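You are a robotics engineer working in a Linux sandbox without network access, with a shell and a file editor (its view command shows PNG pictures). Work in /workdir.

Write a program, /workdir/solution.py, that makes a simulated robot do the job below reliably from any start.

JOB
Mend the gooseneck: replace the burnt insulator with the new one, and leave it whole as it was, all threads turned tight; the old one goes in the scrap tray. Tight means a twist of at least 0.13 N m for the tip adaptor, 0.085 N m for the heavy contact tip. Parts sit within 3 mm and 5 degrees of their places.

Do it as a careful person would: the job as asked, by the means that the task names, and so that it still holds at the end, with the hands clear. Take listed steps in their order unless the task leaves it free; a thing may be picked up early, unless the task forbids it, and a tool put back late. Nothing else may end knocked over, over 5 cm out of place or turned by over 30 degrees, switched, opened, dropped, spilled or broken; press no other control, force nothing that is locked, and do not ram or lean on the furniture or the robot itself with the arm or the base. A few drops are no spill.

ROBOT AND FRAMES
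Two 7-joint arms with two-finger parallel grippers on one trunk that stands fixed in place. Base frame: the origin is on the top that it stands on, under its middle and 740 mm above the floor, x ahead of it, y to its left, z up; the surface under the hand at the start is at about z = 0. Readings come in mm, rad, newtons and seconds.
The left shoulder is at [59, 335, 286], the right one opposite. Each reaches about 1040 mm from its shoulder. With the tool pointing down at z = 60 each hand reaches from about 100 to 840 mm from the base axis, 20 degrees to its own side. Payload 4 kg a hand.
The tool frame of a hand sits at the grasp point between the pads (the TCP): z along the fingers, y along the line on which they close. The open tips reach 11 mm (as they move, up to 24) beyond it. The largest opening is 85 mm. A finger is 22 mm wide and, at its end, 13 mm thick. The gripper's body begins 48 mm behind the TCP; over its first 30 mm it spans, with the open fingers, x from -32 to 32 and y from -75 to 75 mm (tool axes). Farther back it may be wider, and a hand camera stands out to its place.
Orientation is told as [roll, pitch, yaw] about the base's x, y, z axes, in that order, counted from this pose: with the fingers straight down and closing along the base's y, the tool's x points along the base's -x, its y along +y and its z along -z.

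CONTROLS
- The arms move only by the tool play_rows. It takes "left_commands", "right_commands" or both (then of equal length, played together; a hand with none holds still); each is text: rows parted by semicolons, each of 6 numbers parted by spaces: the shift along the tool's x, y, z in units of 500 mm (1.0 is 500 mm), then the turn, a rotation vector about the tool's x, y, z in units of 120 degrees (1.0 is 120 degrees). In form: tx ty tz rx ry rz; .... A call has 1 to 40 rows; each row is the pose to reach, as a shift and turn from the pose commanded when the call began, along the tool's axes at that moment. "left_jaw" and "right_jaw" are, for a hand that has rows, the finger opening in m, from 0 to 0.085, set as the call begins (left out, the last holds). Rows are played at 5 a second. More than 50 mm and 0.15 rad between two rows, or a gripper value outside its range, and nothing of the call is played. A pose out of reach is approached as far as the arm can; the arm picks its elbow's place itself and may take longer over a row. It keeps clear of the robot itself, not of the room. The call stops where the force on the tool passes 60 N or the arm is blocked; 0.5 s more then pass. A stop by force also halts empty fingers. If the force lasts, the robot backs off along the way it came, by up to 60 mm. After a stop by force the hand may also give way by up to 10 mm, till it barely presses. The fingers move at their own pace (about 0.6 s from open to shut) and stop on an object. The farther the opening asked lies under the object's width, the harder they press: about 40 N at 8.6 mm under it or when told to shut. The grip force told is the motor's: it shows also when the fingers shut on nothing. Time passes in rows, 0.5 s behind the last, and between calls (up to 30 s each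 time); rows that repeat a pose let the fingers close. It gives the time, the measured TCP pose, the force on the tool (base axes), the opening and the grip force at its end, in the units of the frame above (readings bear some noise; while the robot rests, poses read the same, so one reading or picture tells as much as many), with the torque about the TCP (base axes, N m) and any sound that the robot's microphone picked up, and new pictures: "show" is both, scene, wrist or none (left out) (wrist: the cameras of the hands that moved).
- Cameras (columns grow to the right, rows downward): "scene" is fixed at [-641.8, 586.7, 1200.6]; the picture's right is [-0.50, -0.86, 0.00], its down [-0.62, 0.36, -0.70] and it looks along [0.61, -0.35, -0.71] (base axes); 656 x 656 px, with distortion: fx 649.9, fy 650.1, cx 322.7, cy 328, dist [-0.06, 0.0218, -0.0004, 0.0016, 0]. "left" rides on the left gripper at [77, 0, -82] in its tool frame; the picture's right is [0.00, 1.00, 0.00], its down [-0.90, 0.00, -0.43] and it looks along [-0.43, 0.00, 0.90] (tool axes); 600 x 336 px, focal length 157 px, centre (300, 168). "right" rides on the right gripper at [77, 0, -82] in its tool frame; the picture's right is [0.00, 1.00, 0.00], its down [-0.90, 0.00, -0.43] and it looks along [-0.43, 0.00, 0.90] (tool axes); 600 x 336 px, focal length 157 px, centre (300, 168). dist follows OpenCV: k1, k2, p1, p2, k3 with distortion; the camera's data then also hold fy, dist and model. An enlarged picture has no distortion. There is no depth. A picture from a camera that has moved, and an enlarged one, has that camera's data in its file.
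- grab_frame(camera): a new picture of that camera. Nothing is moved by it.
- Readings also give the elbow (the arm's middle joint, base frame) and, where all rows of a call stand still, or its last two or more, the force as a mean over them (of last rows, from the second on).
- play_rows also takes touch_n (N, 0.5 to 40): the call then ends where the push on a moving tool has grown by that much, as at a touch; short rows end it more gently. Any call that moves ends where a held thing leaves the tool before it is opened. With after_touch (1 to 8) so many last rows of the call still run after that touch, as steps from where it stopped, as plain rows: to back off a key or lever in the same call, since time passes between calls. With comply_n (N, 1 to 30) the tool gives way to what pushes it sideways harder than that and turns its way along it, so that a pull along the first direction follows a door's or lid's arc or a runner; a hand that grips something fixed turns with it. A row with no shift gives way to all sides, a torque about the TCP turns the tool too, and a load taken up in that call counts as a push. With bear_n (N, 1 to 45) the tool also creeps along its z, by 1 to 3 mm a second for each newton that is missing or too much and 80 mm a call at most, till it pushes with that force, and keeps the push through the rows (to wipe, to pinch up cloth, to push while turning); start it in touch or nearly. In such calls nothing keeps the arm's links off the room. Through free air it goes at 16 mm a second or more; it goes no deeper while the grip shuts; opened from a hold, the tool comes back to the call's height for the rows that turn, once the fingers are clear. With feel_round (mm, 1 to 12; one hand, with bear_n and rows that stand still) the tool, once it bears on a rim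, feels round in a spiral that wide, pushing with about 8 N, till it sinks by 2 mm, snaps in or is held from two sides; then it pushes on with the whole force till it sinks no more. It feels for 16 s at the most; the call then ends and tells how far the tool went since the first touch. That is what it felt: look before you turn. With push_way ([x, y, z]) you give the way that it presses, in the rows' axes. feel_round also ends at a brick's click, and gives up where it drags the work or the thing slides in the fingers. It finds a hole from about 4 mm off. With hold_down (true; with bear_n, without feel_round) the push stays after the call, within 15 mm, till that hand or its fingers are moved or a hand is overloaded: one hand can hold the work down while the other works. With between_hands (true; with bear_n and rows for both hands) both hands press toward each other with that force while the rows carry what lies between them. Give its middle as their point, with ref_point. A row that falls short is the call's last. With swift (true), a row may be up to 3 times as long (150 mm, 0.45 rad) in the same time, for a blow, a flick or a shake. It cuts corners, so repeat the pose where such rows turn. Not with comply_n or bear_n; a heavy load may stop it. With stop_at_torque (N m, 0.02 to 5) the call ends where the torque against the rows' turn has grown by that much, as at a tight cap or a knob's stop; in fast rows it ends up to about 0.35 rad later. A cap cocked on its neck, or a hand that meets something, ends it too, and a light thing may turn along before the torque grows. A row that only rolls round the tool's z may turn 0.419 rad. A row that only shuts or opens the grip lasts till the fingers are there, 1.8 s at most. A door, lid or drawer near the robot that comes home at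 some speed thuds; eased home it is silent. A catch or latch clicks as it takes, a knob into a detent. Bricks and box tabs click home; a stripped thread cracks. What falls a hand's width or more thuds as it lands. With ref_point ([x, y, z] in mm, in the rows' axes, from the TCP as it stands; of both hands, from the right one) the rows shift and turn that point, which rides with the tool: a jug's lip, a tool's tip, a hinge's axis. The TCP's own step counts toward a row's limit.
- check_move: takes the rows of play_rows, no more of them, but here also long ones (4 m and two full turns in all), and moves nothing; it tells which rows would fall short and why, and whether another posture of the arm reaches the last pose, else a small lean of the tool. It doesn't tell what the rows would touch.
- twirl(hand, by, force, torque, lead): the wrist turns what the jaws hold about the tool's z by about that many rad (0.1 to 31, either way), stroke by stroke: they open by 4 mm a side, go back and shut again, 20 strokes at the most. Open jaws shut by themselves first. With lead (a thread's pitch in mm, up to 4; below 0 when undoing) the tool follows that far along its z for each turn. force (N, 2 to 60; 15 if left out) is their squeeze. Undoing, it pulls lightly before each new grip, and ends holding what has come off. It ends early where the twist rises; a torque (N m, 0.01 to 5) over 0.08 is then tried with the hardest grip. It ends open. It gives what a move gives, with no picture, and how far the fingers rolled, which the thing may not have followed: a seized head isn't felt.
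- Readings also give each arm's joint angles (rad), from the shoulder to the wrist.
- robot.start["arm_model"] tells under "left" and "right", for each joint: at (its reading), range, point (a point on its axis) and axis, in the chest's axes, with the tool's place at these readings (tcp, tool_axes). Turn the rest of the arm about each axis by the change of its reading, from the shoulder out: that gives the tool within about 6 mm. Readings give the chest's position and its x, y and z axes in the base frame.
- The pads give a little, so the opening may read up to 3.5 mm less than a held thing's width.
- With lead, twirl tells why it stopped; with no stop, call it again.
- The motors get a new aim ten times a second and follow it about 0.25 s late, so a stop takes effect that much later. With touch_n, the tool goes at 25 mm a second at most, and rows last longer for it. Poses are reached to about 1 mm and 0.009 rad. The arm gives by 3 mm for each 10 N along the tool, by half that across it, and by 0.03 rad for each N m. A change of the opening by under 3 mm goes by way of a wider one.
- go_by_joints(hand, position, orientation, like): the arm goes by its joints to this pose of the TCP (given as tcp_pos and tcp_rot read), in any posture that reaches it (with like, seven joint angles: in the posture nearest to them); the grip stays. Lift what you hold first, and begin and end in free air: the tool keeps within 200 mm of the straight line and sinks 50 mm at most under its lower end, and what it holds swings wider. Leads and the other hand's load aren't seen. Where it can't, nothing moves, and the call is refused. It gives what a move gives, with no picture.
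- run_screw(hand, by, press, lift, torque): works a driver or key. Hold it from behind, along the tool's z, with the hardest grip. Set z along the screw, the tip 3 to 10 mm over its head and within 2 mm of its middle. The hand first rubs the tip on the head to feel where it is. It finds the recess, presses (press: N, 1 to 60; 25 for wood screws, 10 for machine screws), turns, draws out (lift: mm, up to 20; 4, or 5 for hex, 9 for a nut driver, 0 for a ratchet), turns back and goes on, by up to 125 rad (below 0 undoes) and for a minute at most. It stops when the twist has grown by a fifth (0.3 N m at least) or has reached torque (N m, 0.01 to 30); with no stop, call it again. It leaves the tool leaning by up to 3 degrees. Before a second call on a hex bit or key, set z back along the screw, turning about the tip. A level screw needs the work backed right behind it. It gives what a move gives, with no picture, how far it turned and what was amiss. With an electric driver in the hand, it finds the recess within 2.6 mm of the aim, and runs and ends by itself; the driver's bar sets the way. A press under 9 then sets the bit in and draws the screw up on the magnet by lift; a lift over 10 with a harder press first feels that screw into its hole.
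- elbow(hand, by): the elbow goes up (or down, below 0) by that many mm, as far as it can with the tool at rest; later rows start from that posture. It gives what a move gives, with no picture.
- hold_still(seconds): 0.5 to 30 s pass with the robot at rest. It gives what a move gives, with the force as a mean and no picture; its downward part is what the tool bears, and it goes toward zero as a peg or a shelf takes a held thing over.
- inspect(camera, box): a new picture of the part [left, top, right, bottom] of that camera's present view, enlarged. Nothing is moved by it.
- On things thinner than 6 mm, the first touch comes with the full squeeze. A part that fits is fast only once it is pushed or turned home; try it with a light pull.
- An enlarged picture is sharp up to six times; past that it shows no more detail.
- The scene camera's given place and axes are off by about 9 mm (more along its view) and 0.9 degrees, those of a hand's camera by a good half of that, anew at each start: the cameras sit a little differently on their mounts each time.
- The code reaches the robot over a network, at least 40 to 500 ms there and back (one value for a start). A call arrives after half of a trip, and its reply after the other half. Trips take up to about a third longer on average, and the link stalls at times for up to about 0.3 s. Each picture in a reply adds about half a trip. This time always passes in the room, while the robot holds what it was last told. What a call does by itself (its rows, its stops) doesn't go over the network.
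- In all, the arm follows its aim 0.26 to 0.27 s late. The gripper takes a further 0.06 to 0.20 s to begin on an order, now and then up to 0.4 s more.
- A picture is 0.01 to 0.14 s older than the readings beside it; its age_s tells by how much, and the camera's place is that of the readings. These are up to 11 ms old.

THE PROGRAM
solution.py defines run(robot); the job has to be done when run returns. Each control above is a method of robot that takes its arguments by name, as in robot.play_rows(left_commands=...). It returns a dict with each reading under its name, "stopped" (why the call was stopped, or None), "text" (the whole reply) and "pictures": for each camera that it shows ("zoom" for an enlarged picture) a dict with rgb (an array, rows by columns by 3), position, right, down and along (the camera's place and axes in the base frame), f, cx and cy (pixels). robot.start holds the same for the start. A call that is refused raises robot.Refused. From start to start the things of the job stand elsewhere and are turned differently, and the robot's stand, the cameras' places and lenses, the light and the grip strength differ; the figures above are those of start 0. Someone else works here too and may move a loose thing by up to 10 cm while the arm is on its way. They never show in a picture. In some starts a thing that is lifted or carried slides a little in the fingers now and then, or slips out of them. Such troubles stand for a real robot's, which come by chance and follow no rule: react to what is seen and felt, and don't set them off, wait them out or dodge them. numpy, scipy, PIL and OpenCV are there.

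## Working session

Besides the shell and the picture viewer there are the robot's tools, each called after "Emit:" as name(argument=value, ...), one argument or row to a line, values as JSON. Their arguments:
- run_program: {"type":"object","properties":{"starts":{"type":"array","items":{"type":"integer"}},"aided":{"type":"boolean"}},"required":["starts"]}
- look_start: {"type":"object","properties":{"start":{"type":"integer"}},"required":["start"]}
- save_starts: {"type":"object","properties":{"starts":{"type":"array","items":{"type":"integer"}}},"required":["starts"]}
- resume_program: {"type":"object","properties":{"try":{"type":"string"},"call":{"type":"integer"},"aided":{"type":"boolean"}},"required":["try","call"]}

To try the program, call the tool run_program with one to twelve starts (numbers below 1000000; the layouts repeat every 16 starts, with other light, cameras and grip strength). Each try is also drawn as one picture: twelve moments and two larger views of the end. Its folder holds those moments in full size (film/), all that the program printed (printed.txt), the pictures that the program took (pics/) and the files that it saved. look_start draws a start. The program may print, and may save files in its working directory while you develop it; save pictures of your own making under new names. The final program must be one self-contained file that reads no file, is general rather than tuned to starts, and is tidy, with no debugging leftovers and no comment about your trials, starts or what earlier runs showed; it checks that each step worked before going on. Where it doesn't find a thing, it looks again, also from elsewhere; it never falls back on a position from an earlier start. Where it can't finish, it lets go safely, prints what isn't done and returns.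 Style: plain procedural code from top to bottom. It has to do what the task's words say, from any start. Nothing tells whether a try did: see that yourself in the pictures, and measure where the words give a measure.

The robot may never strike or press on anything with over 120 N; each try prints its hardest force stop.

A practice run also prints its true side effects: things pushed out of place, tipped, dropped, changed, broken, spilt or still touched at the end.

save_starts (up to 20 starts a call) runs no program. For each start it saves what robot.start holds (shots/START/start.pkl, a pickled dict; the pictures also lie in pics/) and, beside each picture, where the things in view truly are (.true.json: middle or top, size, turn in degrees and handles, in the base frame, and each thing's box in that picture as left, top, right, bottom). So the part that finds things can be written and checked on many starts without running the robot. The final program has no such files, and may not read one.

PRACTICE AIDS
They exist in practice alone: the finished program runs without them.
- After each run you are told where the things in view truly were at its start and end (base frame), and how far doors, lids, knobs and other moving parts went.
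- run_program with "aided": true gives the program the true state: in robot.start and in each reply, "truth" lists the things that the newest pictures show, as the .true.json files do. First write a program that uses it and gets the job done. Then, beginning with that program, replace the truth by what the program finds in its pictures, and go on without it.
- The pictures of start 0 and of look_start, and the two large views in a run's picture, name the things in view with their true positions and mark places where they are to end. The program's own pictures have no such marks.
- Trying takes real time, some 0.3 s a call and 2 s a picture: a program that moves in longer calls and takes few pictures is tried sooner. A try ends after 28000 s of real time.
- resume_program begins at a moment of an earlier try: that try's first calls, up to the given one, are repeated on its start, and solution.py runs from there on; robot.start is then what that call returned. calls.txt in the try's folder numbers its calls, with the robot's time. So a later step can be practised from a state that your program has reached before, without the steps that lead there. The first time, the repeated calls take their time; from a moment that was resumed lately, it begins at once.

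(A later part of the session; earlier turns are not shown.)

```bash
cd /workdir && cat src/4_job.py
```

```text
# ---------------------------------------------------------------- finding the parts

def home_of(name):
    return np.array([S.neck[0], S.neck[1], PARTS[name].home, 0, 0])


def note_place(name, place):
    S.place[name] = S.last_seen[name] = place
    if not on_neck(place):  # the bench under a known part counts as free
        S.bare |= apart(GRID, point_on(place, length_of(name) / 2)) < 30


def lose(hand):
    """Notes that the hand's part is gone and where to look for it. Gives its name."""
    name, S.load[hand] = S.load[hand].name, None
    S.last_seen[name] = np.r_[tool(hand)[0][:2], 0, 0, 0]
    return name


def close_view(hand, name, place):
    return zoom(hand, point_on(place, length_of(name) * (0.7 if stands(place) else 0.5)), 70 if stands(place) else 60 + length_of(name))


def postures(name, centre, reach, step):
    """Places at which the part could stand round a point, and those at which it could lie."""
    centre = np.r_[centre[:2], 0, 0, 0]
    headings = np.arange(0, np.pi if is_ring(name) else TURN, 0.2)
    standing, lying = around(centre, reach, step), around(centre + np.pi / 2 * PITCH, reach, 2 * step, headings)
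    standing[:, 2], lying[:, 2] = floor_at(standing), floor_at(lying) + radius_of(name)
    return [standing, moved_along(lying, -length_of(name) / 2)]


def spot_part(view, name, kinds, span):
    """The place, of one of these kinds, at which the view shows the part, or None."""
    found, score = max((fit(view, name, places, span) for places in kinds), key=lambda pair: pair[1])
    if not on_neck(found):
        return found if score > PARTS[name].sure else None
    return np.maximum(found, home_of(name)) if score > SURE else None


def confirm(hand, name):
    """Looks closely where the part is taken to be, and notes its place, or that it isn't there."""
    place = S.place.pop(name)
    if on_neck(place):
        kinds = [home_of(name) + np.arange(-2, 22)[:, None] * Z]
    elif is_ring(name):
        kinds = postures(name, point_on(place, length_of(name) / 2), 12, 1.5)
    else:
        kinds = [around(place, 12, 1.5, [0] if stands(place) else [-0.2, -0.1, 0, 0.1, 0.2])]
    found = spot_part(close_view(hand, name, place), name, kinds, 1.0)
    if found is not None:
        note_place(name, found)
    return found is not None


def scan(hand, name, centre):
    """Looks for the part on the gooseneck and within a hand's length of a point on the bench."""
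    kinds = postures(name, centre, 126, 2) + [home_of(name) + np.arange(0, 22)[:, None] * Z]
    found = spot_part(zoom(hand, np.r_[centre[:2], 20], 330), name, kinds, 2.5)
    if found is None:
        return False
    if name == 'nozzle' and not stands(found):
        view = close_view(hand, name, found)
        found = right_way_round(view, fit(view, name, around(found, 6, 1.5))[0])
    S.place[name] = found
    return confirm(hand, name)


def search(name):
    """Looks for the part where it was last seen, from several sides, and then farther off."""
    last = S.last_seen[name]
    stations = [(last, roll) for roll in (np.pi, 1.6, 4.7)]
    stations += [(last[:3] + 200 * toward(angle), np.pi) for angle in np.arange(0, TURN, HEX)]
    for centre, roll in stations:
        for hand in sorted((S.worker, other(S.worker)), key=lambda hand: apart(centre, SHOULDER[hand]) > 800):
            if go(hand, overhead(hand, centre, 290, roll), jaw=85) is not None:
                mark_bare([look(hand)])
                if scan(hand, name, centre):
                    return
                break
    raise Setback('the %s is not to be seen' % name)


def align_camera(hand, name):
    """Finds the error of the camera's mount by looking at one part from several sides."""
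    start, views, places = S.aim[hand], [], []
    for rise, turn in ((45, 0), (45, 1), (20, -1), (0, 1), (0, 0)):
        goals = [np.r_[S.place[name][:2], start[2:]] + rise * Z + share * turn * YAW for share in (1, 0.6)]
        if go(hand, goals) is None:
            continue
        view = close_view(hand, name, S.place[name])
        moves = [X, Y] if stands(S.place[name]) else [X, Y, 0.06 * YAW]
        found, score = refine(view, name, around(S.place[name], 24, 1), moves)
        if score > SURE:
            views, places, S.place[name] = views + [view], places + [found], found
        if rise:
            look(hand)
    if len(views) < 4:
        raise Setback('the %s is not clearly seen' % name)
    place = calibrate(views, name, places)[0]
    place, misfit = calibrate(views, name, [refine(view, name, around(place, 2, 1), moves)[0] for view in views])
    if misfit > 1.5:
        raise Setback('the views of the %s disagree' % name)
    note_place(name, place)
    S.aligned.add(hand)


def look_round(hand):
    rolls = (1.05, np.pi, 5.24)
    angle = bearing(hand, S.aim[hand])
    for roll in rolls[::1 if S.aim[hand][3] - angle < np.pi else -1]:
        pose = np.r_[S.aim[hand][:3], angle + roll, 0]
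        if first_short_row(hand, rows_along(S.aim[hand], [pose], 40, 1.0)) is None:
            play(hand, [pose, pose])
            look(hand)
    S.wood[hand] = wood_colour([view for view in S.views if view.hand == hand])


def find_the_gooseneck():
    for hand in HANDS:
        if S.neck is None and hand in S.wood:  # look from somewhere else than before
            angle = bearing(hand, S.aim[hand]) - OUTWARD[hand] * 0.3
            pose = np.r_[SHOULDER[hand][:2] + 400 * toward(angle)[:2], 430, S.aim[hand][3:]]
            if first_short_row(hand, [pose]) is None:
                play(hand, [pose])
        look_round(hand)
    S.neck = find_gooseneck(S.views)
    if S.neck is None:
        raise Setback('the gooseneck is not in sight')
    mark_bare(S.views)
    find_bench_ends()
    S.worker = min(HANDS, key=lambda hand: abs(apart(S.neck, SHOULDER[hand]) - 520))
    S.carriers = S.worker, other(S.worker)


def measure_the_gooseneck():
    hand = S.worker
    note_place('nozzle', home_of('nozzle'))
    if go(hand, overhead(hand, S.neck, 245, np.pi + OUTWARD[hand] * 1.6), jaw=50) is None:
        raise Setback('the gooseneck is out of reach')
    align_camera(hand, 'nozzle')
    site = find_gooseneck(S.views, S.neck)
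    S.neck = np.r_[S.place['nozzle'][:2], S.neck[2] if site is None else site[2]]
    S.hex = S.neck[2]
    for name in ('guard', 'head', 'burnt insulator'):
        note_place(name, home_of(name))
    S.window = [wrist_limit(hand, -1), wrist_limit(hand, 1)]
    S.tray, S.leaflet = find_tray(S.views), find_leaflet(S.views)
    mark_bare(S.views)
    find_bench_ends()
    red = match(S.views, [('red', 1.0, border(-5, 5, 5, 10, 3))], [0], 0.15, S.neck, 450)
    S.last_seen['new insulator'] = np.r_[S.neck[:2], 0, 0, 0]
    if red is not None:
        note_place('new insulator', np.r_[red[:2], 0, 0, 0])


def wrist_limit(hand, sense):
    """The farthest yaw to which the hand can turn over the gooseneck in that sense."""
    end = bearing(hand, S.neck) + ROLLS[-(sense > 0)]
    for height in (165, 205, 290):
        start = np.r_[S.neck[:2], height, S.aim[hand][3], 0]
        rows = [start] + rows_along(start, [start + (end - start[3]) * YAW], 40, 0.15)
        short = first_short_row(hand, rows)
        end = rows[-1 if short is None else max(short - 2, 0)][3]
    return end


# ---------------------------------------------------------------- picking up and setting down

def opening(name):
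    return 2 * radius_of(name) + 15


def hover_height(name):
    return max(55, length_of(name) + 40 - PARTS[name].grip)


def overlap(name):
    """How far the fingers reach down the standing part, and so how far it can slide in them."""
    return length_of(name) + 24 - PARTS[name].grip


def standing_grasps(hand, name, place, plain):
    """Poses for gripping a standing part: plain ones from straight above, or also those for
    tight places, which lean or take the part near the pads' edge."""
    rolls, pitches, offsets = (ROLLS, [0], [0]) if plain else (FINE_ROLLS, PITCHES, [0, -6, 6])
    yaws = S.hex + HEX * np.arange(6) if name == 'head' else bearing(hand, place) + rolls
    poses = []
    for yaw, pitch, offset in lattice(yaws, pitches, offsets):
        pads = point_on(place, PARTS[name].grip - 16 + 2.5 * bool(pitch)) + offset * toward(yaw)
        poses.append(pose_at(hand, pads - 16 * fingers(yaw, pitch), yaw, pitch))
    return poses


def lying_grasps(hand, name, place, plain):
    """Poses for gripping a lying part. In the plain ones the hand leans over its top end, so that
    it leans back once the part stands; the others mostly serve to carry it elsewhere."""
    tilts = lattice([0, np.pi], PITCHES)
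    if plain:
        tilts = [(0, 0.9), (0, 1.05), (np.pi, -0.55), (np.pi, -0.67), (np.pi, -0.8)]
    poses = []
    for side, pitch in tilts:
        lean = pitch * np.cos(side)
        height = place[2] - radius_of(name) + 2 + 24 * np.cos(lean) + 11 * abs(np.sin(lean))
        along = PARTS[name].waist - 8.5 + 24 * np.sin(lean) + 11 * np.cos(lean)
        for offset in (0,) if plain or is_ring(name) else (0, -12, 12):
            point = point_on(place, along + offset)
            poses.append(pose_at(hand, np.r_[point[:2], height], place[3] + side, pitch))
    return poses


def grasps(hand, name, place, plain):
    return (standing_grasps if stands(place) else lying_grasps)(hand, name, place, plain)


def easy_to_grip(hand, name, place):
    return bool(ranked(hand, grasps(hand, name, place, True), opening(name)))


def approach(name, user):
    """Brings a hand over the part, by preference its user. Gives the hand, the kind of its grasp
    and which of that kind it is."""
    place = S.place[name]
    for hand in (user, other(user)):
        for plain in (True,) if on_neck(place) else (True, False):
            poses = grasps(hand, name, place, plain)
            goal = go(hand, ranked(hand, poses, opening(name), place), hover_height(name), opening(name))
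            if goal is not None:
                return hand, plain, [pose is goal for pose in poses].index(True)
    for neighbour, spot in S.place.items():
        taller = stands(spot) and (length_of(neighbour) > length_of(name) or not stands(place))
        if taller and not on_neck(spot) and not in_tray(neighbour) and apart(spot, place) < SPACING:
            set_down(grab(neighbour, S.worker), S.worker)
            raise Setback('the %s stood in the way of the %s' % (neighbour, name))
    del S.place[name]
    raise Setback('no hand can get at the %s' % name)


def hover(name, user):
    """Ends with a hand over the part, which it has just seen. Gives the hand and its grasp."""
    for _ in range(5):
        if name not in S.place:
            search(name)
        expected = S.place[name]
        hand, plain, index = approach(name, user)
        if hand not in S.aligned:
            try:
                align_camera(hand, name)
            except Setback:
                del S.place[name]
                raise
        elif confirm(hand, name):
            place = S.place[name]
            if apart(place, expected) < 4 and axis_of(place) @ axis_of(expected) > 0.9:
                goal = grasps(hand, name, place, plain)[index]
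                if first_short_row(hand, [goal + hover_height(name) * Z, goal]) is None:
                    return hand, goal
    raise Setback('the %s is not where it seems to be' % name)


def grab(name, user):
    """Grips the part and lifts it. Gives the hand that has it."""
    hand, goal = hover(name, user)
    place = S.place[name]
    play(hand, [np.r_[S.aim[hand][:3], goal[3:]]])
    if lower(hand, goal, 0, 4) > 3:
        raise Setback('the fingers met something beside the %s' % name)
    width = PARTS[name].width if stands(place) else 2 * radius_of(name)
    if abs(set_jaw(hand, 0) - width) > 2:
        raise Setback('the %s is not rightly between the fingers' % name)
    if name == 'head' and on_neck(place):
        unscrew(hand)
        place = np.r_[place[:2], tool(hand)[0][2] - PARTS[name].grip, 0, 0]
    position, axes = tool(hand)
    S.load[hand] = SimpleNamespace(name=name, foot=(place[:3] - position) @ axes * [1, 0, 1],
                                   axis=unit(axis_of(place) @ frame(S.aim[hand]) * [1, 0, 1]))
    del S.place[name]
    play(hand, rows_along(S.aim[hand], [S.aim[hand] + 12 * Z], 4) +
         [S.aim[hand] + (PARTS[name].draw if on_neck(place) else 35) * Z], 12)
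    check_load(hand)
    return hand


def check_load(hand):
    if S.read[hand + '_grip_width'] < 8:
        raise Setback('the %s is no longer in the fingers' % lose(hand))


def upright_pitch(hand):
    """The hand's pitch at which the part in it stands upright."""
    axis = S.load[hand].axis
    return np.arctan2(axis[0], -axis[2])


def holding_pose(hand, point, height, yaw, pitch):
    """The pose that brings the held part's axis, at that height over its foot, to the point."""
    load = S.load[hand]
    return pose_at(hand, point[:3] - frame([0, 0, 0, yaw, pitch]) @ (load.foot + height * load.axis), yaw, pitch)


def upright_poses(hand, place):
    return [holding_pose(hand, place, 0, bearing(hand, place) + roll, upright_pitch(hand)) for roll in ROLLS]


def held_place(hand, pose):
    load, axes = S.load[hand], frame(pose)
    axis = axes @ load.axis
    return np.r_[pose[:3] + axes @ load.foot, np.arctan2(axis[1], axis[0]), np.arccos(np.clip(axis[2], -1, 1))]


def release(hand, place):
    """Lets the part go at that place and rises. Tells whether it is then seen there."""
    name, S.load[hand] = S.load[hand].name, None
    if name == 'head':
        S.hex = S.aim[hand][3]
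    set_jaw(hand, opening(name))
    note_place(name, place)
    play(hand, [S.aim[hand] + hover_height(name) * Z] * 2, 15)
    return confirm(hand, name)


def free_spots(hands, old_place):
    """Points on the bare bench that these hands can get at, the handiest first."""
    clear = cv2.distanceTransform(S.bare.astype(np.uint8), cv2.DIST_L2, 5) * CELL
    free = (clear > 28) & (apart(GRID, S.neck) > 110) & (apart(GRID, old_place) > 50)
    cost = apart(GRID, S.neck) - 2 * np.minimum(clear, 60)
    for hand in hands:
        free &= np.abs(apart(GRID, SHOULDER[hand]) - 475) < 190
    for name, place in S.place.items():
        distance = apart(GRID, point_on(place, length_of(name) / 2))
        free &= distance > 95
        cost += 3 * np.maximum(SPACING - distance, 0) * (not on_neck(place))
    if S.tray is not None:
        free &= ~within(GRID, S.tray, -100, 100, 85)
    for column, distance in ((SHOULDER['left'], 220), (SHOULDER['right'], 220), (0 * UP, 170)):
        cost += 4 * np.maximum(distance - apart(GRID, column), 0)
    if len(hands) == 1 and S.tray is not None and apart(S.tray, SHOULDER[S.worker]) > 650:
        cost += 100 * (apart(GRID, S.tray) < 300)  # the way to the tray is kept for handing over
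    spots = []
    while free.any() and len(spots) < 25:
        spots.append(np.r_[GRID[free][np.argmin(cost[free])], 0, 0, 0])
        free &= apart(GRID, spots[-1]) > 35
    return spots


def set_down(hand, user):
    """Puts the held part on a free spot for its user: upright if the grip allows, else lying
    so that it can be righted there."""
    name = S.load[hand].name
    upright = abs(upright_pitch(hand)) < 1.1
    for spot in free_spots({hand, user}, S.last_seen[name]):
        if upright:
            poses = upright_poses(hand, spot) if easy_to_grip(user, name, spot) else []
        else:
            pitch = upright_pitch(hand) - np.copysign(np.pi / 2, upright_pitch(hand))
            poses = [holding_pose(hand, spot[:3] + radius_of(name) * UP, PARTS[name].waist,
                                  bearing(hand, spot) + roll, pitch) for roll in ROLLS]
            poses = [pose for pose in poses if easy_to_grip(user, name, held_place(hand, pose))]
        goal = go(hand, ranked(hand, poses, opening(name))[:6], 25 + SLIDE)
        if goal is not None:
            check_load(hand)
            if lower(hand, goal, 16, 2.5) < overlap(name):
                return release(hand, held_place(hand, goal))
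            shift(hand, 40 * Z, 15)
            S.bare &= apart(GRID, spot) > 15
    raise Setback('there is no free spot for the %s' % name)


def take(name, user, righting=True):
    """Ends with the part in its user's fingers, if need be by way of a spot on the bench."""
    for _ in range(4):
        hand = grab(name, user)
        if hand == user and (not righting or abs(upright_pitch(hand)) < 0.05):
            return
        set_down(hand, user)
    raise Setback('the %s could not be gripped upright' % name)


# ---------------------------------------------------------------- the threads

def flats_yaw(sense, offset=0.0):
    """The first yaw, going through the wrist's range in that sense, at which the pads meet the
    head's flats, or lie by that offset to them."""
    start = S.window[sense < 0]
    return start + sense * ((sense * (S.hex + offset - start)) % HEX)


def stroke(hand, sense, **options):
    """Grips the tip anew and turns it by up to half a turn; sense 1 undoes.
    Tells whether the turn ended early."""
    start = flats_yaw(sense)
    play(hand, [S.aim[hand], np.r_[S.aim[hand][:3], start, 0]], jaw=26)
    if abs(set_jaw(hand, 0) - PARTS['head'].width) > 2:
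        raise Setback('the contact tip is not between the fingers')
    turn = np.clip(S.window[sense > 0] - start, -np.pi, np.pi)
    lowest = PARTS['head'].home + PARTS['head'].grip
    rise = np.clip(S.aim[hand][2] + LEAD * turn / TURN, lowest, lowest + THREAD) - S.aim[hand][2]
    stopped = shift(hand, turn * YAW + rise * Z, **options)
    S.hex = S.aim[hand][3]
    return stopped


def unscrew(hand):
    """Turns the gripped head till a light pull lifts it."""
    for _ in range(24):
        before = S.aim[hand]
        if not shift(hand, 5 * Z, 1.5, touch_n=4) and abs(S.read[hand + '_force'][2]) < 4:
            return
        play(hand, [before])
        stroke(hand, 1)
    raise Setback('the head does not come out')


def loosen_adaptor():
    """Breaks the adaptor loose, so that the tip stays tight in it as the head is unscrewed.
    The pads reach only its corners, as the diffuser above it is wider than its flats."""
    hand, goal = hover('head', S.worker)
    for offset in (0, 0.3, -0.3):
        start = flats_yaw(1, HEX / 2 - 0.15 + offset)
        play(hand, [np.r_[S.aim[hand][:3], start, 0]])
        if lower(hand, np.r_[goal[:2], PARTS['head'].home + 36], 0, 4) > 3:
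            raise Setback('the fingers met something beside the head')
        gripped = set_jaw(hand, 0) > 18.75
        if gripped:
            shift(hand, 0.26 * YAW)
            shift(hand, 0.26 * YAW)
            gripped = S.read[hand + '_grip_width'] > 18.75
        set_jaw(hand, opening('head'))
        if gripped:
            S.hex = S.aim[hand][3] - HEX / 2 + 0.15
            shift(hand, 70 * Z, 15)
            return
    raise Setback('the pads slip on the adaptor')


def screw_in_head():
    hand, goal = hover('head', S.worker)
    if lower(hand, goal, 0, 4) > 3:
        raise Setback('the fingers met something beside the head')
    for _ in range(24):
        if stroke(hand, -1, stop_at_torque=0.1) and tighten(hand):
            break
    else:
        raise Setback('the head does not get tight')
    set_jaw(hand, opening('head'))
    play(hand, [S.aim[hand] + 55 * Z] * 2, 15)
    if not confirm(hand, 'head') or abs(S.place['head'][2] - PARTS['head'].home) > 2.5:
        raise Setback('the head is not home')


def tighten(hand):
    """Turns on in small steps. Tells whether the twist got high enough. It is read right after
    each step, as the pads creep, and as a mean over three steps, as it is noisy."""
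    twists = []
    while len(twists) < 24 and S.aim[hand][3] - 0.07 > S.window[0]:
        shift(hand, -0.07 * YAW)
        twists.append(S.read[hand + '_moment'][2])
        if S.read[hand + '_grip_width'] < 13:  # the pads still lie on the flats
            S.hex = S.aim[hand][3]
        if sum(twists[-3:]) > 3 * TIGHT:
            return True
    return False


# ---------------------------------------------------------------- the steps of the job

def take_off(name):
    if name in S.place and not on_neck(S.place[name]) and stands(S.place[name]):
        return
    take(name, S.worker)
    if not set_down(S.worker, S.worker):
        raise Setback('the %s is not where it was put' % name)


def in_tray(name):
    known = name in S.place and S.tray is not None
    return known and not on_neck(S.place[name]) and within(S.place[name], S.tray, -65, 65, 50)


def tray_poses(hand, height):
    """Poses that bring what is that far beyond the TCP to the middle of the tray."""
    return [pose_at(hand, np.r_[S.tray[:2], 14] - height * fingers(yaw, pitch), yaw, pitch)
            for yaw, pitch in lattice(bearing(hand, S.tray) + ROLLS, PITCHES)]


def look_for_tray(hand):
    """Notes the tray's site as seen from over it, or else from the bench around."""
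    centre = S.neck if S.tray is None else S.tray
    for station in [centre] + [centre + 200 * toward(angle) for angle in np.arange(0, TURN, HEX)]:
        if go(hand, overhead(hand, station, 260)) is not None:
            site = find_tray([look(hand)])
            if site is not None:
                S.tray = site
                return
    raise Setback('the scrap tray is not in sight')


def scrap_burnt_insulator():
    name = 'burnt insulator'
    if S.tray is None:
        look_for_tray(S.worker)
    if name not in S.place:
        search(name)
    if in_tray(name):
        return
    hands = [hand for hand in S.carriers if ranked(hand, tray_poses(hand, 18), opening(name))]
    if not hands:
        S.tray = None
        raise Setback('the scrap tray is out of reach')
    hand = hands[0]
    take(name, hand, righting=False)
    for _ in range(3):
        goal = go(hand, ranked(hand, tray_poses(hand, 18), opening(name)), 90)
        if goal is None:
            S.carriers = other(hand), hand
            set_down(hand, other(hand))
            raise Setback('the %s hand does not get to the tray' % hand)
        if tray_is_there(look(hand)):
            break
        look_for_tray(hand)
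    else:
        raise Setback('the scrap tray is not where it seems to be')
    check_load(hand)
    if lower(hand, goal, 8, 3) > 10:
        S.tray = None
        raise Setback('the hand met something over the tray')
    if not release(hand, np.r_[held_place(hand, S.aim[hand])[:2], 4, 0, 0]):
        search(name)
    if not in_tray(name):
        raise Setback('the burnt insulator is not in the tray')


def push_home(hand, name, goal):
    """Lowers the held part onto its seat, feeling round where it catches. Tells whether it went on."""
    down = (-UP @ S.axes[hand]).tolist()
    if lower(hand, goal, 3, 2.5) > (3 if name == 'nozzle' else 1.5):
        play(hand, [S.aim[hand]] * 3, feel_round=4, bear_n=10, push_way=down)
    if name == 'nozzle':
        play(hand, [S.aim[hand]] * 14, bear_n=15, push_way=down)
        if S.read[hand + '_force'][2] < 10:
            return False
    return tool(hand)[0][2] - goal[2] < (2.5 if name == 'head' else overlap(name) - 2)


def put_on(name):
    """Sets the part on the gooseneck; the head as far as the start of its thread."""
    hand = S.worker
    seat = home_of(name) + (THREAD * Z if name == 'head' else 0)
    take(name, hand)
    goal = go(hand, ranked(hand, upright_poses(hand, seat), opening(name), seat), PARTS[name].draw)
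    if goal is None:
        raise Setback('the hand does not get over the gooseneck')
    check_load(hand)
    if not push_home(hand, name, goal):
        play(hand, [np.r_[goal[:2], S.aim[hand][2] + 12, goal[3:]]] * 2, 4)
        check_load(hand)
        if not push_home(hand, name, goal):
            raise Setback('the %s does not go on' % name)
    if not release(hand, seat) or S.place[name][2] - seat[2] > 2.5:
        raise Setback('the %s does not sit in its place' % name)


def back_off():
    """After a setback: sets down what is held and lifts the hand clear."""
    for hand in HANDS:
        if S.neck is None or S.resting[hand]:
            continue
        if S.load[hand]:
            check_load(hand)
            shift(hand, np.clip(290 - S.aim[hand][2], 0, PARTS[S.load[hand].name].draw) * Z, 12)
            set_down(hand, hand)
        else:
            set_jaw(hand, np.clip(S.read[hand + '_grip_width'], 46, 85))
            shift(hand, np.clip(260 - S.aim[hand][2], 0, 70) * Z, 15)


def persist(step, *arguments):
    """Tries a step several times. Tells whether it got done."""
    for attempt in range(7):
        try:
            if attempt:
                back_off()
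            step(*arguments)
            return True
        except (Setback, S.robot.Refused) as setback:
            print('Setback:', setback)
    return False


def clear_hands():
    """Lets go of what is held, on the bench below if nowhere else, and draws the arms back."""
    for hand in HANDS:
        if S.load[hand]:
            lower(hand, np.r_[S.aim[hand][:2], 25], 0, 2.5)
            release(hand, held_place(hand, S.aim[hand]))
        if S.neck is not None and not S.resting[hand]:
            rest(hand)


def begin(robot):
    S.robot, S.read = robot, dict(robot.start)
    S.aim, S.axes, S.wood, S.place, S.last_seen = {}, {}, {}, {}, {}
    S.neck = S.tray = S.leaflet = None
    S.views, S.aligned = [], set()
    S.bare = np.zeros(GRID.shape[:2], bool)
    S.mount = {hand: np.zeros(6) for hand in HANDS}
    S.load = dict.fromkeys(HANDS)
    S.resting = dict.fromkeys(HANDS, False)
    S.first_view = {hand: (make_view(hand, robot.start['pictures'][hand]), tool(hand)) for hand in HANDS}
    for hand in HANDS:
        take_measured_aim(hand)
    S.arrival = dict(S.aim)


def run(robot):
    begin(robot)
    steps = [('find the gooseneck', find_the_gooseneck),
             ('measure the gooseneck', measure_the_gooseneck),
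             ('take off the nozzle', take_off, 'nozzle'),
             ('take off the spatter guard', take_off, 'guard'),
             ('loosen the tip adaptor', loosen_adaptor),
             ('unscrew the adaptor with diffuser and tip', take_off, 'head'),
             ('put the burnt insulator in the scrap tray', scrap_burnt_insulator),
             ('put on the new insulator', put_on, 'new insulator'),
             ('set in the adaptor with diffuser and tip', put_on, 'head'),
             ('turn the threads tight', screw_in_head),
             ('put on the spatter guard', put_on, 'guard'),
             ('push on the nozzle', put_on, 'nozzle')]
    while steps and persist(*steps[0][1:]):
        steps.pop(0)
    if steps:
        persist(back_off)
    persist(clear_hands)
    print('Not done: %s.' % '; '.join(step[0] for step in steps) if steps else 'The gooseneck is mended.')
```

```bash
cd /workdir && cat src/2_see.py && cat dev/hooks.py && cat dev/drop.py dev/starts.py; cat mk.sh; cat /tmp/f.py
```

```text
# ---------------------------------------------------------------- pictures

def log_colour(rgb):
    level = np.log(cv2.GaussianBlur(rgb.astype(np.float32), (0, 0), 0.6) + 6)
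    return np.dstack([level[..., 0] - level[..., 1], level[..., 2] - level[..., 1], level.mean(-1)])


def wood_colour(views):
    """The bench's colour as one camera sees it: the large, mildly warm share of its pictures."""
    colours = np.concatenate([view.colour[::3, ::3].reshape(-1, 3) for view in views])
    warmth = colours[:, 0] - colours[:, 1]
    chosen = (warmth > 0.05) & (warmth < 0.6)
    for _ in range(4):
        if not chosen.any():
            raise Setback('the bench is not in sight')
        wood = np.median(colours[chosen], 0)
        chosen = np.abs(warmth - wood[0] + wood[1]) < 0.1
    return wood


def make_view(hand, picture):
    return SimpleNamespace(
        hand=hand, colour=log_colour(picture['rgb']), f=picture['f'],
        position=np.array(picture['position'], float),
        centre=np.array([picture['cx'], picture['cy']]) - 0.5,
        axes=np.column_stack([picture['right'], picture['down'], picture['along']]))


def look(hand):
    view = make_view(hand, call('grab_frame', camera=hand)['pictures'][hand])
    S.views.append(view)
    return view


def zoom(hand, point, size):
    """An enlarged view, about that many mm high, around the point."""
    first, (position, axes) = S.first_view[hand]
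    now, now_axes = tool(hand)
    turn = now_axes @ axes.T
    view = SimpleNamespace(hand=hand, f=first.f, centre=first.centre, axes=turn @ first.axes,
                           position=now + turn @ (first.position - position))
    whole = np.array(first.colour.shape[1::-1])
    share = np.clip(size * view.f / np.linalg.norm(point - view.position) / whole[1], 1 / 6, 0.9)
    half = np.round(whole * share / 2).astype(int)
    middle = np.clip(project(view, point), half, whole - half).astype(int)
    box = np.r_[middle - half, middle + half].tolist()
    return make_view(hand, call('inspect', camera=hand, box=box)['pictures']['zoom'])


def mask(view, colour):
    low, high = (np.array(COLOURS[colour]).T + S.wood[view.hand]).astype(float)
    return cv2.inRange(view.colour, low, high).astype(np.float32) / 255


def camera(view, mount=None):
    """Place and axes of a view's camera, with the error of its mount taken out."""
    mount = S.mount[view.hand] if mount is None else mount
    return view.position + view.axes @ mount[:3], view.axes @ Rotation.from_rotvec(mount[3:]).as_matrix()


def project(view, points, mount=None):
    position, axes = camera(view, mount)
    seen = (points - position) @ axes
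    return seen[..., :2] / np.maximum(seen[..., 2:], 1e-2) * view.f + view.centre


def sample(image, pixels, border_mode=cv2.BORDER_CONSTANT):
    pixels = np.clip(pixels, -9, 9999).astype(np.float32)
    return cv2.remap(image, pixels[..., 0], pixels[..., 1], cv2.INTER_LINEAR, borderMode=border_mode)


# ---------------------------------------------------------------- large things on the bench

def layer(views, colour, height):
    """For each cell at that height, the share of the views that show the colour there."""
    points = np.dstack([GRID, np.full(GRID.shape[:2], float(height))])
    hits, count = 0, 0
    for view in views:
        pixels = project(view, points)
        open_view = np.ones(view.colour.shape[:2], np.float32)
        open_view[200:] = 0  # the hand's own fingers
        hits += sample(mask(view, colour) * open_view, pixels)
        count += sample(open_view, pixels)
    return hits / (count + 0.3)


def match(views, pattern, yaws, least, near=None, reach=0):
    """The site at which a pattern of (colour, weight, points) fits best, if it scores enough."""
    pad = 60
    layers = {(colour, z): np.pad(layer(views, colour, z), pad)
              for colour, _, points in pattern for z in set(points[:, 2])}
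    rows, columns = GRID.shape[:2]
    allowed = True if near is None else apart(GRID, near) < reach
    best, best_score = None, least
    for yaw in yaws:
        score = np.zeros((rows, columns), np.float32)
        for colour, weight, points in pattern:
            shifts = np.round(placed(points, (0, 0, yaw))[:, :2] / CELL).astype(int) + pad
            for (i, j), z in zip(shifts, points[:, 2]):
                score += weight / len(points) * layers[colour, z][i:i + rows, j:j + columns]
        score *= allowed
        cell = np.unravel_index(np.argmax(score), score.shape)
        if score[cell] > best_score:
            best, best_score = np.r_[GRID[cell], yaw], score[cell]
    return best


def find_gooseneck(views, near=None):
    """Site of the nozzle's axis, found by the black plate and its blue block."""
    rim = border(-40, 114, 37, 10)
    pattern = [('plate', 0.3, rim), ('wood', -0.6, rim), ('wood', 0.3, border(-56, 130, 53, 0)),
               ('blue', 0.4, lattice([60, 70, 80], [-15, 0, 15], [35]))]
    yaws = np.arange(0, TURN, 0.05) if near is None else near[2] + np.arange(-0.2, 0.2, 0.01)
    return match(views, pattern, yaws, 0.35, near, 30)


def find_tray(views):
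    pattern = [('yellow', 1.0, np.vstack([border(-54, 54, 39, 15), border(-25, 25, 15, 15)])),
               ('yellow', -1.0, border(-78, 78, 63, 15))]
    return match(views, pattern, np.arange(0, np.pi, 0.1), 0.35, S.neck, 650)


def tray_is_there(view):
    """Whether the view shows the tray's floor, and no wood, where the tray is taken to be."""
    floor = placed(lattice(np.linspace(-45, 45, 7), np.linspace(-30, 30, 5), [4]), S.tray)
    yellow, wood = (sample(mask(view, colour), project(view, floor[None])).mean() for colour in ('yellow', 'wood'))
    return yellow > 0.4 and wood < 0.1


def on_sheet(across, rises):
    """Points on the leaflet's leaning sheet, counted from the middle of its lower edge."""
    grid = lattice(across, rises)
    return np.column_stack([grid[:, 0], 0.5 * grid[:, 1], grid[:, 1]])


def find_leaflet(views):
    """Site of the leaflet, which stands behind the gooseneck and faces the same way."""
    inside = on_sheet(np.linspace(-200, 200, 9), [10, 90, 170, 250])
    before = lattice(np.linspace(-200, 200, 9), [-12], [0])
    beside = on_sheet([-225, 225], [10, 90, 170])
    pattern = [('white', 0.6, inside), ('wood', -1.0, inside), ('wood', 0.3, before), ('wood', 0.1, beside)]
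    return match(views, pattern, S.neck[2] + np.arange(-0.6, 0.6, 0.03), 0.3, S.neck, 480)


def mark_bare(views):
    """Notes the cells at which these views show the bare bench."""
    points = np.dstack([GRID, np.zeros(GRID.shape[:2])])
    for view in views:
        wood = cv2.erode(mask(view, 'wood'), np.ones((3, 3)))
        S.bare |= sample(wood, project(view, points)) > 0.9


def find_bench_ends():
    """Notes where the bare bench ends: at the wall behind the gooseneck and at the front edge."""
    S.forward = toward(S.neck[2] - np.pi / 2)
    S.wall, S.front = np.percentile(GRID[S.bare] @ S.forward[:2], [1, 99]) + [15, 0]


def floor_at(points):
    """Height of what a part would rest on there."""
    heights = 10.0 * within(points, S.neck, -48, 122, 45)
    return heights if S.tray is None else np.where(within(points, S.tray, -65, 65, 50), 4.0, heights)


# ---------------------------------------------------------------- the parts in pictures

def axis_of(places):
    heading, lean = places[..., 3], places[..., 4]
    return np.stack([np.sin(lean) * np.cos(heading), np.sin(lean) * np.sin(heading), np.cos(lean)], -1)


def length_of(name):
    return PARTS[name].shape[-1][2]


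def radius_of(name):
    return max(stretch[1] for stretch in PARTS[name].shape)


def is_ring(name):
    return length_of(name) < 2 * radius_of(name)


def point_on(places, height):
    return places[..., :3] + height * axis_of(places)


def moved_along(places, distance):
    return np.concatenate([point_on(places, distance), places[..., 3:]], -1)


def stands(place):
    return np.cos(place[4]) > 0.7


def on_neck(place):
    return place[2] > 100


def contour(name, standing):
    """Points on a part's outline: height, radius, angle from the camera's side, the outward
    direction (along the radius, along the axis) and the colour within."""
    part = PARTS[name]
    _, _, top, top_radius, top_colour = part.shape[-1]
    foot, foot_radius, _, _, foot_colour = part.shape[0]
    circle, half = np.arange(0, TURN, TURN / 20), np.linspace(-1.3, 1.3, 8)
    points = [(top, part.bore, a, -1, 0, top_colour) for a in circle if standing and part.bore]
    if standing and name == 'nozzle':  # its sides mirror the bench, only the rim shows
        return points + [(top, top_radius, a, 1, 0, top_colour) for a in circle]
    flank, top_side = (FLANK, 0) if name == 'nozzle' else (0, np.pi)  # its end faces mirror it too
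    points += [(top - 0.3, top_radius - 0.3 - flank, top_side + a, 1, 1, top_colour) for a in half]
    points += [(foot + 0.3, foot_radius - 0.3 - flank, a, 1, -1, foot_colour) for a in half]
    for low, low_radius, high, high_radius, colour in part.shape:
        for share in np.linspace(0.15, 0.85, 3 + int(high - low) // 12):
            height, radius = low + share * (high - low), low_radius + share * (high_radius - low_radius)
            points += [(height, radius - flank, a, 1, 0, colour) for a in (-np.pi / 2, np.pi / 2)]
    return points


def likeness(view, name, places, span):
    """From 0 to 1 for each place: how well the part's outline, looked at span mm to both
    sides, parts its own colour from another one."""
    points = contour(name, stands(places[0]))
    height, radius, angle, outward, onward = (np.array([p[k] for p in points])[:, None] for k in range(5))
    colours = np.array([p[5] for p in points])
    eye = camera(view)[0]
    if name == 'nozzle' and not stands(places[0]):
        span += FLANK
    reach = max(1.2, span * view.f / np.linalg.norm(point_on(places, length_of(name)).mean(0) - eye))
    image = cv2.GaussianBlur(view.colour, (0, 0), 0.45 * reach)
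    masks = {colour: cv2.GaussianBlur(mask(view, colour), (0, 0), 0.45 * reach) for colour in set(colours)}
    scores = []
    for batch in np.array_split(places, len(places) // 4000 + 1):
        axis = axis_of(batch)[:, None]
        sight = eye - point_on(batch, length_of(name) / 2)[:, None]
        facing = (sight * axis).sum(-1, keepdims=True)
        near_side = unit(sight - facing * axis) * np.where((facing > 0) | (name == 'nozzle'), 1, -1)
        radial = np.cos(angle) * near_side + np.sin(angle) * np.cross(axis, near_side)
        edge = batch[:, None, :3] + height * axis + radius * radial
        pixels = project(view, edge)
        normal = reach * unit(project(view, edge + 0.1 * (outward * radial + onward * axis)) - pixels)
        inner, outer = (sample(image, pixels + side * normal, cv2.BORDER_REPLICATE) for side in (-1, 1))
        step = np.tanh(np.linalg.norm(outer - inner, axis=-1) / 0.3)
        for colour, own in masks.items():
            step[:, colours == colour] *= sample(own, (pixels - normal)[:, colours == colour])
        scores.append(step.mean(1))
    return np.concatenate(scores)


def fit(view, name, places, span=1.0):
    """The best of these places, bettered in the ways in which the part can move, and its likeness."""
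    moves = [Z] if on_neck(places[0]) else [X, Y] if stands(places[0]) else [X, Y, 0.06 * YAW]
    return refine(view, name, places, moves, span)


def refine(view, name, places, moves, span=1.0):
    steps = lattice(*[[-1, 0, 1]] * len(moves)) @ np.array(moves)
    middle = length_of(name) / 2
    for scale in (span, span, 1, 1, 0.5, 0.5, 0.25, 0.25, 0.12):
        scores = likeness(view, name, places, max(0.6, scale))
        best = places[np.argmax(scores)]
        places = moved_along(moved_along(best, middle) + scale * steps, -middle)
    return best, scores.max()


def right_way_round(view, place):
    """The lying nozzle's place, turned end for end if its waist isn't on the side of its foot."""
    across = np.arange(-16, 16, 0.25)[:, None] * toward(place[3] + np.pi / 2)
    cuts = point_on(place, np.arange(18.5, 62)[:, None])[:, None] + across + 6 * UP
    widths = np.convolve(sample(mask(view, 'steel'), project(view, cuts)).sum(1), np.ones(5), 'valid')
    if np.argmin(widths) > len(widths) / 2:
        return moved_along(place, length_of('nozzle')) + np.pi * YAW
    return place


def around(place, reach, step, turns=(0,)):
    """Places on a square about this one."""
    shifts = np.arange(-reach, reach + 0.01, step)
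    return place + lattice(shifts, shifts, [0], turns, [0])


def calibrate(views, name, places):
    """Sets a camera's mount from views of one part, which each of them saw at a place of its
    own. Gives the part's true place and the largest misfit that is left."""
    top = length_of(name) * axis_of(places[0])
    pixels = [project(view, point_on(place, length_of(name))) for view, place in zip(views, places)]

    def misfit(guess):
        point = np.r_[guess[:2], places[0][2]] + top
        errors = [(project(view, point, guess[2:]) - pixel) / view.f * np.linalg.norm(point - view.position)
                  for view, pixel in zip(views, pixels)]
        return np.r_[np.ravel(errors), 0.2 * guess[2:5] / 3.5, 0.2 * guess[5:] / 0.006]

    result = least_squares(misfit, np.r_[places[0][:2], np.zeros(6)], x_scale=[1] * 5 + [0.005] * 3)
    S.mount[views[0].hand] = result.x[2:]
    return np.r_[result.x[:2], places[0][2:]], np.abs(result.fun[:-6]).max()


# ================= dev hooks
import pickle, traceback, time as _time
np.set_printoptions(precision=2, suppress=True, linewidth=220)
D = SimpleNamespace(f=None, pics=[], truth={}, n=0, depth=0, stage='')
def log(*a):
    if D.f is None: D.f = open('log.txt', 'w')
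    print('%6.1f #%d' % (S.read['time_s'], D.n), ' ' * D.depth, *a, file=D.f, flush=True)
TN = {'nozzle': 'push-on nozzle', 'guard': 'spatter guard', 'head': 'heavy contact tip', 'burnt insulator': 'burnt insulator', 'new insulator': 'insulator'}
def tr(name):
    t = D.truth.get(TN.get(name, name))
    return 'T(%s tilt %s yaw %s @%d)' % (t['centre'], t['tilt'], t['yaw'], t['n']) if t and 'centre' in t else 'T(-)'
_call = call
def call(name, **a):
    r = _call(name, **a); D.n += 1
    if 'pictures' in r and r['pictures']:
        for t in r.get('truth') or []: D.truth[t['name']] = dict(t, n=D.n)
        for k, p in r['pictures'].items():
            if k == 'scene': continue
            q = {x: y for x, y in p.items() if x != 'rgb'}; h = a.get('camera', k)
            q.update(jpg=cv2.imencode('.png', p['rgb'])[1], hand=h, truth=r.get('truth'), n=D.n, stage=D.stage, mount=S.mount[h].copy(), wood=S.wood.get(h), aim=S.aim[h].copy(), place=dict(S.place), load=S.load[h] and vars(S.load[h]), neck=S.neck, tray=S.tray)
            D.pics.append(q)
    if name in ('play_rows', 'go_by_joints', 'elbow'):
        h = a.get('hand') or ('left' if 'left_commands' in a else 'right')
        notes = [l[:140] for l in r['text'].split('\n') if not l.startswith(('time', 'left_', 'right_', 'chest', 'stops so far', 'hardest press')) and 'allow' not in l]
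        notes = ['TOUCH' if 'as much as was asked' in l else l for l in notes]
        log('.', h[0], np.array(r[h + '_tcp_pos']), np.array(r[h + '_tcp_rot']), 'F', r[h + '_force'], 'Mz', r[h + '_moment'][2], 'w', r[h + '_grip_width'], 'e%d' % _swivel(h), {k: v for k, v in a.items() if 'commands' not in k and k not in ('like', 'push_way', 'position', 'orientation')} or '', notes or '')
        if 'left the tool' in (r['stopped'] or ''): log('TROUBLE drop')
    if name == 'check_move' and 'every row' not in r['text']: log('. check', r['text'][:200].replace('\n', ' '))
    return r
def _swivel(hand):
    position, axes = tool(hand)
    line = unit(position - 309 * axes[:, 2] - SHOULDER[hand])
    return (np.array(S.read[hand + '_elbow']) - SHOULDER[hand]) @ unit(np.cross(line, UP))
def wrap(fname, after=None):
    f = globals()[fname]
    def g(*a, **k):
        short = [x if isinstance(x, (str, int, float, bool)) else x if isinstance(x, np.ndarray) and x.size < 7 else '[%d]' % len(x) if isinstance(x, list) else '_' for x in a]
        if after is None: log('>', fname, *short); D.stage = fname + ' ' + ' '.join(x for x in short if isinstance(x, str))
        D.depth += 1
        try: r = f(*a, **k)
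        except Setback as e:
            if not getattr(e, 'told', 0): log('SETBACK', e); e.told = 1
            raise
        finally: D.depth -= 1
        if after: log('=', fname, *short, '->', after(r, *a))
        return r
    globals()[fname] = g
for n in 'find_the_gooseneck measure_the_gooseneck take_off loosen_adaptor scrap_burnt_insulator put_on screw_in_head back_off clear_hands search align_camera grab set_down release rest unscrew look_for_tray'.split(): wrap(n)
def _mid(name, p): return point_on(p, length_of(name) / 2 if name != 'head' else 52.5)
wrap('refine', lambda r, v, name, *a: '%.2f mid %s %s %s' % (r[1], _mid(name, r[0]), r[0][3:], tr(name)))
wrap('go', lambda r, *a: r)
wrap('lower', lambda r, *a: '%.1f' % r)
wrap('tighten', lambda r, *a: r)
wrap('calibrate', lambda r, *a: (r, S.mount[a[0][0].hand] * [1, 1, 1, 1e3, 1e3, 1e3]))
wrap('wrist_limit', lambda r, h, *a: np.degrees(r - bearing(h, S.neck)).round())
for n, t in (('find_tray', 'scrap tray'), ('find_gooseneck', 'push-on nozzle'), ('find_leaflet', 'leaflet')): wrap(n, lambda r, *a, t=t: '%s %s' % (r, tr(t)))
_run = run
def run(robot):
    try: _run(robot)
    except SystemExit: pass
    except Exception: print(traceback.format_exc()[-900:]); log(traceback.format_exc())
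    finally:
        pickle.dump(D.pics, open('pics.pkl', 'wb')); np.save('bare.npy', S.bare)
_refine = refine
def refine(view, name, *a):
    r = _refine(view, name, *a)
    for q in D.pics[::-1]:
        if np.allclose(q['position'], view.position) and q['f'] == view.f: q.setdefault('fits', []).append((name, r[0], r[1])); break
    return r

# ---- fault injection (practice only): opens the fingers in the middle of a carry
LAY = {}
import glob as _glob
_FAULTS = FAULTS
_begin = begin
def begin(robot):
    _begin(robot)
    key = tuple(np.round(robot.start['left_tcp_pos'][:2], -1))
    best = min(STARTS, key=lambda k: np.linalg.norm(np.r_[robot.start['left_tcp_pos'], robot.start['right_tcp_pos']] - STARTS[k]))
    D.faults = list(_FAULTS.get(best, [])); D.carries = {}
    log('layout', best, D.faults)
_travel = travel
def travel(hand, goals, above=0, jaw=None):
    goal = _travel(hand, goals, above, jaw)
    load = S.load[hand]
    if load and goal is not None:
        kind = 'neck' if apart(goal, S.neck) < 30 else 'bench'
        if (load.name, kind) in D.faults:
            D.faults.remove((load.name, kind)); log('INJECT drop', load.name, kind)
            if kind == 'neck': shift(hand, 45 * np.r_[toward(S.neck[2] + 4.0), 0, 0], 20)
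            else: shift(hand, 30 * Z, 20)
            load_, S.load[hand] = load, None
            play(hand, [S.aim[hand] + 0.25 * PITCH])
            set_jaw(hand, 45); set_jaw(hand, 0)
            S.load[hand] = load_
            raise Setback('the %s slipped out of the fingers' % lose(hand))
    return goal
_grab = grab
def grab(name, user):
    """'low': the part is laid on its side on a free spot, as a gentle stand-in for a drop"""
    hand = _grab(name, user)
    if (name, 'low') in D.faults:
        D.faults.remove((name, 'low')); log('INJECT low', name)
        for spot in free_spots({hand}, S.last_seen[name])[2:]:
            poses = [holding_pose(hand, spot[:3] + (radius_of(name) + 22) * UP, length_of(name) / 2, bearing(hand, spot) + roll, 1.15) for roll in ROLLS]
            if _travel(hand, ranked(hand, poses, 40)[:4], 5) is not None: break
        load_, S.load[hand] = S.load[hand], None
        set_jaw(hand, 45); shift(hand, 60 * Z); set_jaw(hand, 0)
        S.load[hand] = load_
        raise Setback('the %s slipped out of the fingers' % lose(hand))
    return hand

STARTS = {0: [360.4, 515.7, 416.9, 375.2, 29.0, 461.8], 1: [368.9, -72.9, 359.9, 369.3, -559.5, 381.6], 2: [376.1, -7.3, 454.4, 375.0, -509.3, 380.0], 3: [309.8, 339.9, 439.5, 373.0, 48.9, 413.1], 4: [460.0, -3.8, 360.4, 355.6, -498.5, 423.5], 5: [458.7, -31.4, 406.6, 377.6, -500.5, 388.6], 6: [372.4, -52.7, 462.4, 365.8, -401.7, 456.6], 7: [453.0, -78.8, 360.1, 412.8, -472.0, 392.4], 8: [374.4, -36.6, 468.4, 307.1, -448.2, 467.1], 9: [459.9, -2.6, 360.2, 405.3, -478.2, 415.8], 10: [306.5, 448.6, 413.7, 369.3, 71.7, 386.1], 11: [369.8, -69.1, 388.7, 354.3, -521.9, 439.5], 12: [458.6, -32.4, 360.4, 265.0, -266.9, 467.8], 13: [372.6, -51.3, 359.8, 410.7, -560.1, 381.6], 14: [459.5, -25.5, 360.3,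 294.5, -456.6, 429.0], 15: [342.3, 307.1, 409.4, 460.0, 8.6, 360.7]}
#!/bin/sh
# mk.sh final | mk.sh dev [extra files]
cd /workdir
if [ "$1" = final ]; then cat src/*.py > solution.py; else shift; cat src/*.py dev/hooks.py "$@" > solution.py; fi
python3 -m py_compile solution.py && rm -rf __pycache__
FAULTS = {1: [('guard','bench')], 3: [('new insulator','low')], 5: [('burnt insulator','low')], 6: [('nozzle','low')], 7: [('nozzle','low'),('guard','low')], 9: [('head','low')], 10: [('nozzle','low')], 13: [('head','low')]}
```

```bash
cd /workdir && ls runs | tail -12; wc -l runs/032_start3/log.txt; sed -n 1,5p runs/032_start3/log.txt | cut -c1-250; cat dev/lg dev/lc
```

```text
031_start45
031_start46
031_start47
031_start48
032_start1
032_start10
032_start13
032_start3
032_start5
032_start6
032_start7
032_start9
743 runs/032_start3/log.txt
   0.0 #0  layout 3 [('new insulator', 'low')]
   0.0 #0  > find_the_gooseneck
   2.9 #2   . l [310.5 339.7 438.7] [-0. -0. -1.] F [-0.5, 0.0, 0.5] Mz -0.01 w 85.3 e74  
   8.0 #5   . l [310.2 339.1 439.5] [-0.   0.  -3.1] F [-0.7, -0.4, 0.9] Mz 0.0 w 85.3 e36  
  13.1 #8   . l [309.5 339.9 439.6] [ 0.   -0.    1.09] F [-0.2, -0.4, 0.5] Mz -0.03 w 85.3 e18  
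#!/bin/sh
# lg RUN [grep-pattern-for-start] : steps only
grep -vE "^ *[0-9.]+ #[0-9]+ +\. " /workdir/runs/$1/log.txt | cut -c1-${2:-170}
#!/bin/sh
# lc RUN startpattern nlines : with moves and checks
awk "/$2/{p=1} p" /workdir/runs/$1/log.txt | sed -E 's/would fall short: row [0-9, ]+\(/(/; s/\(1 is at the shoulder\)//; s/ +/ /g' | head -n $3 | cut -c1-${4:-170}
```

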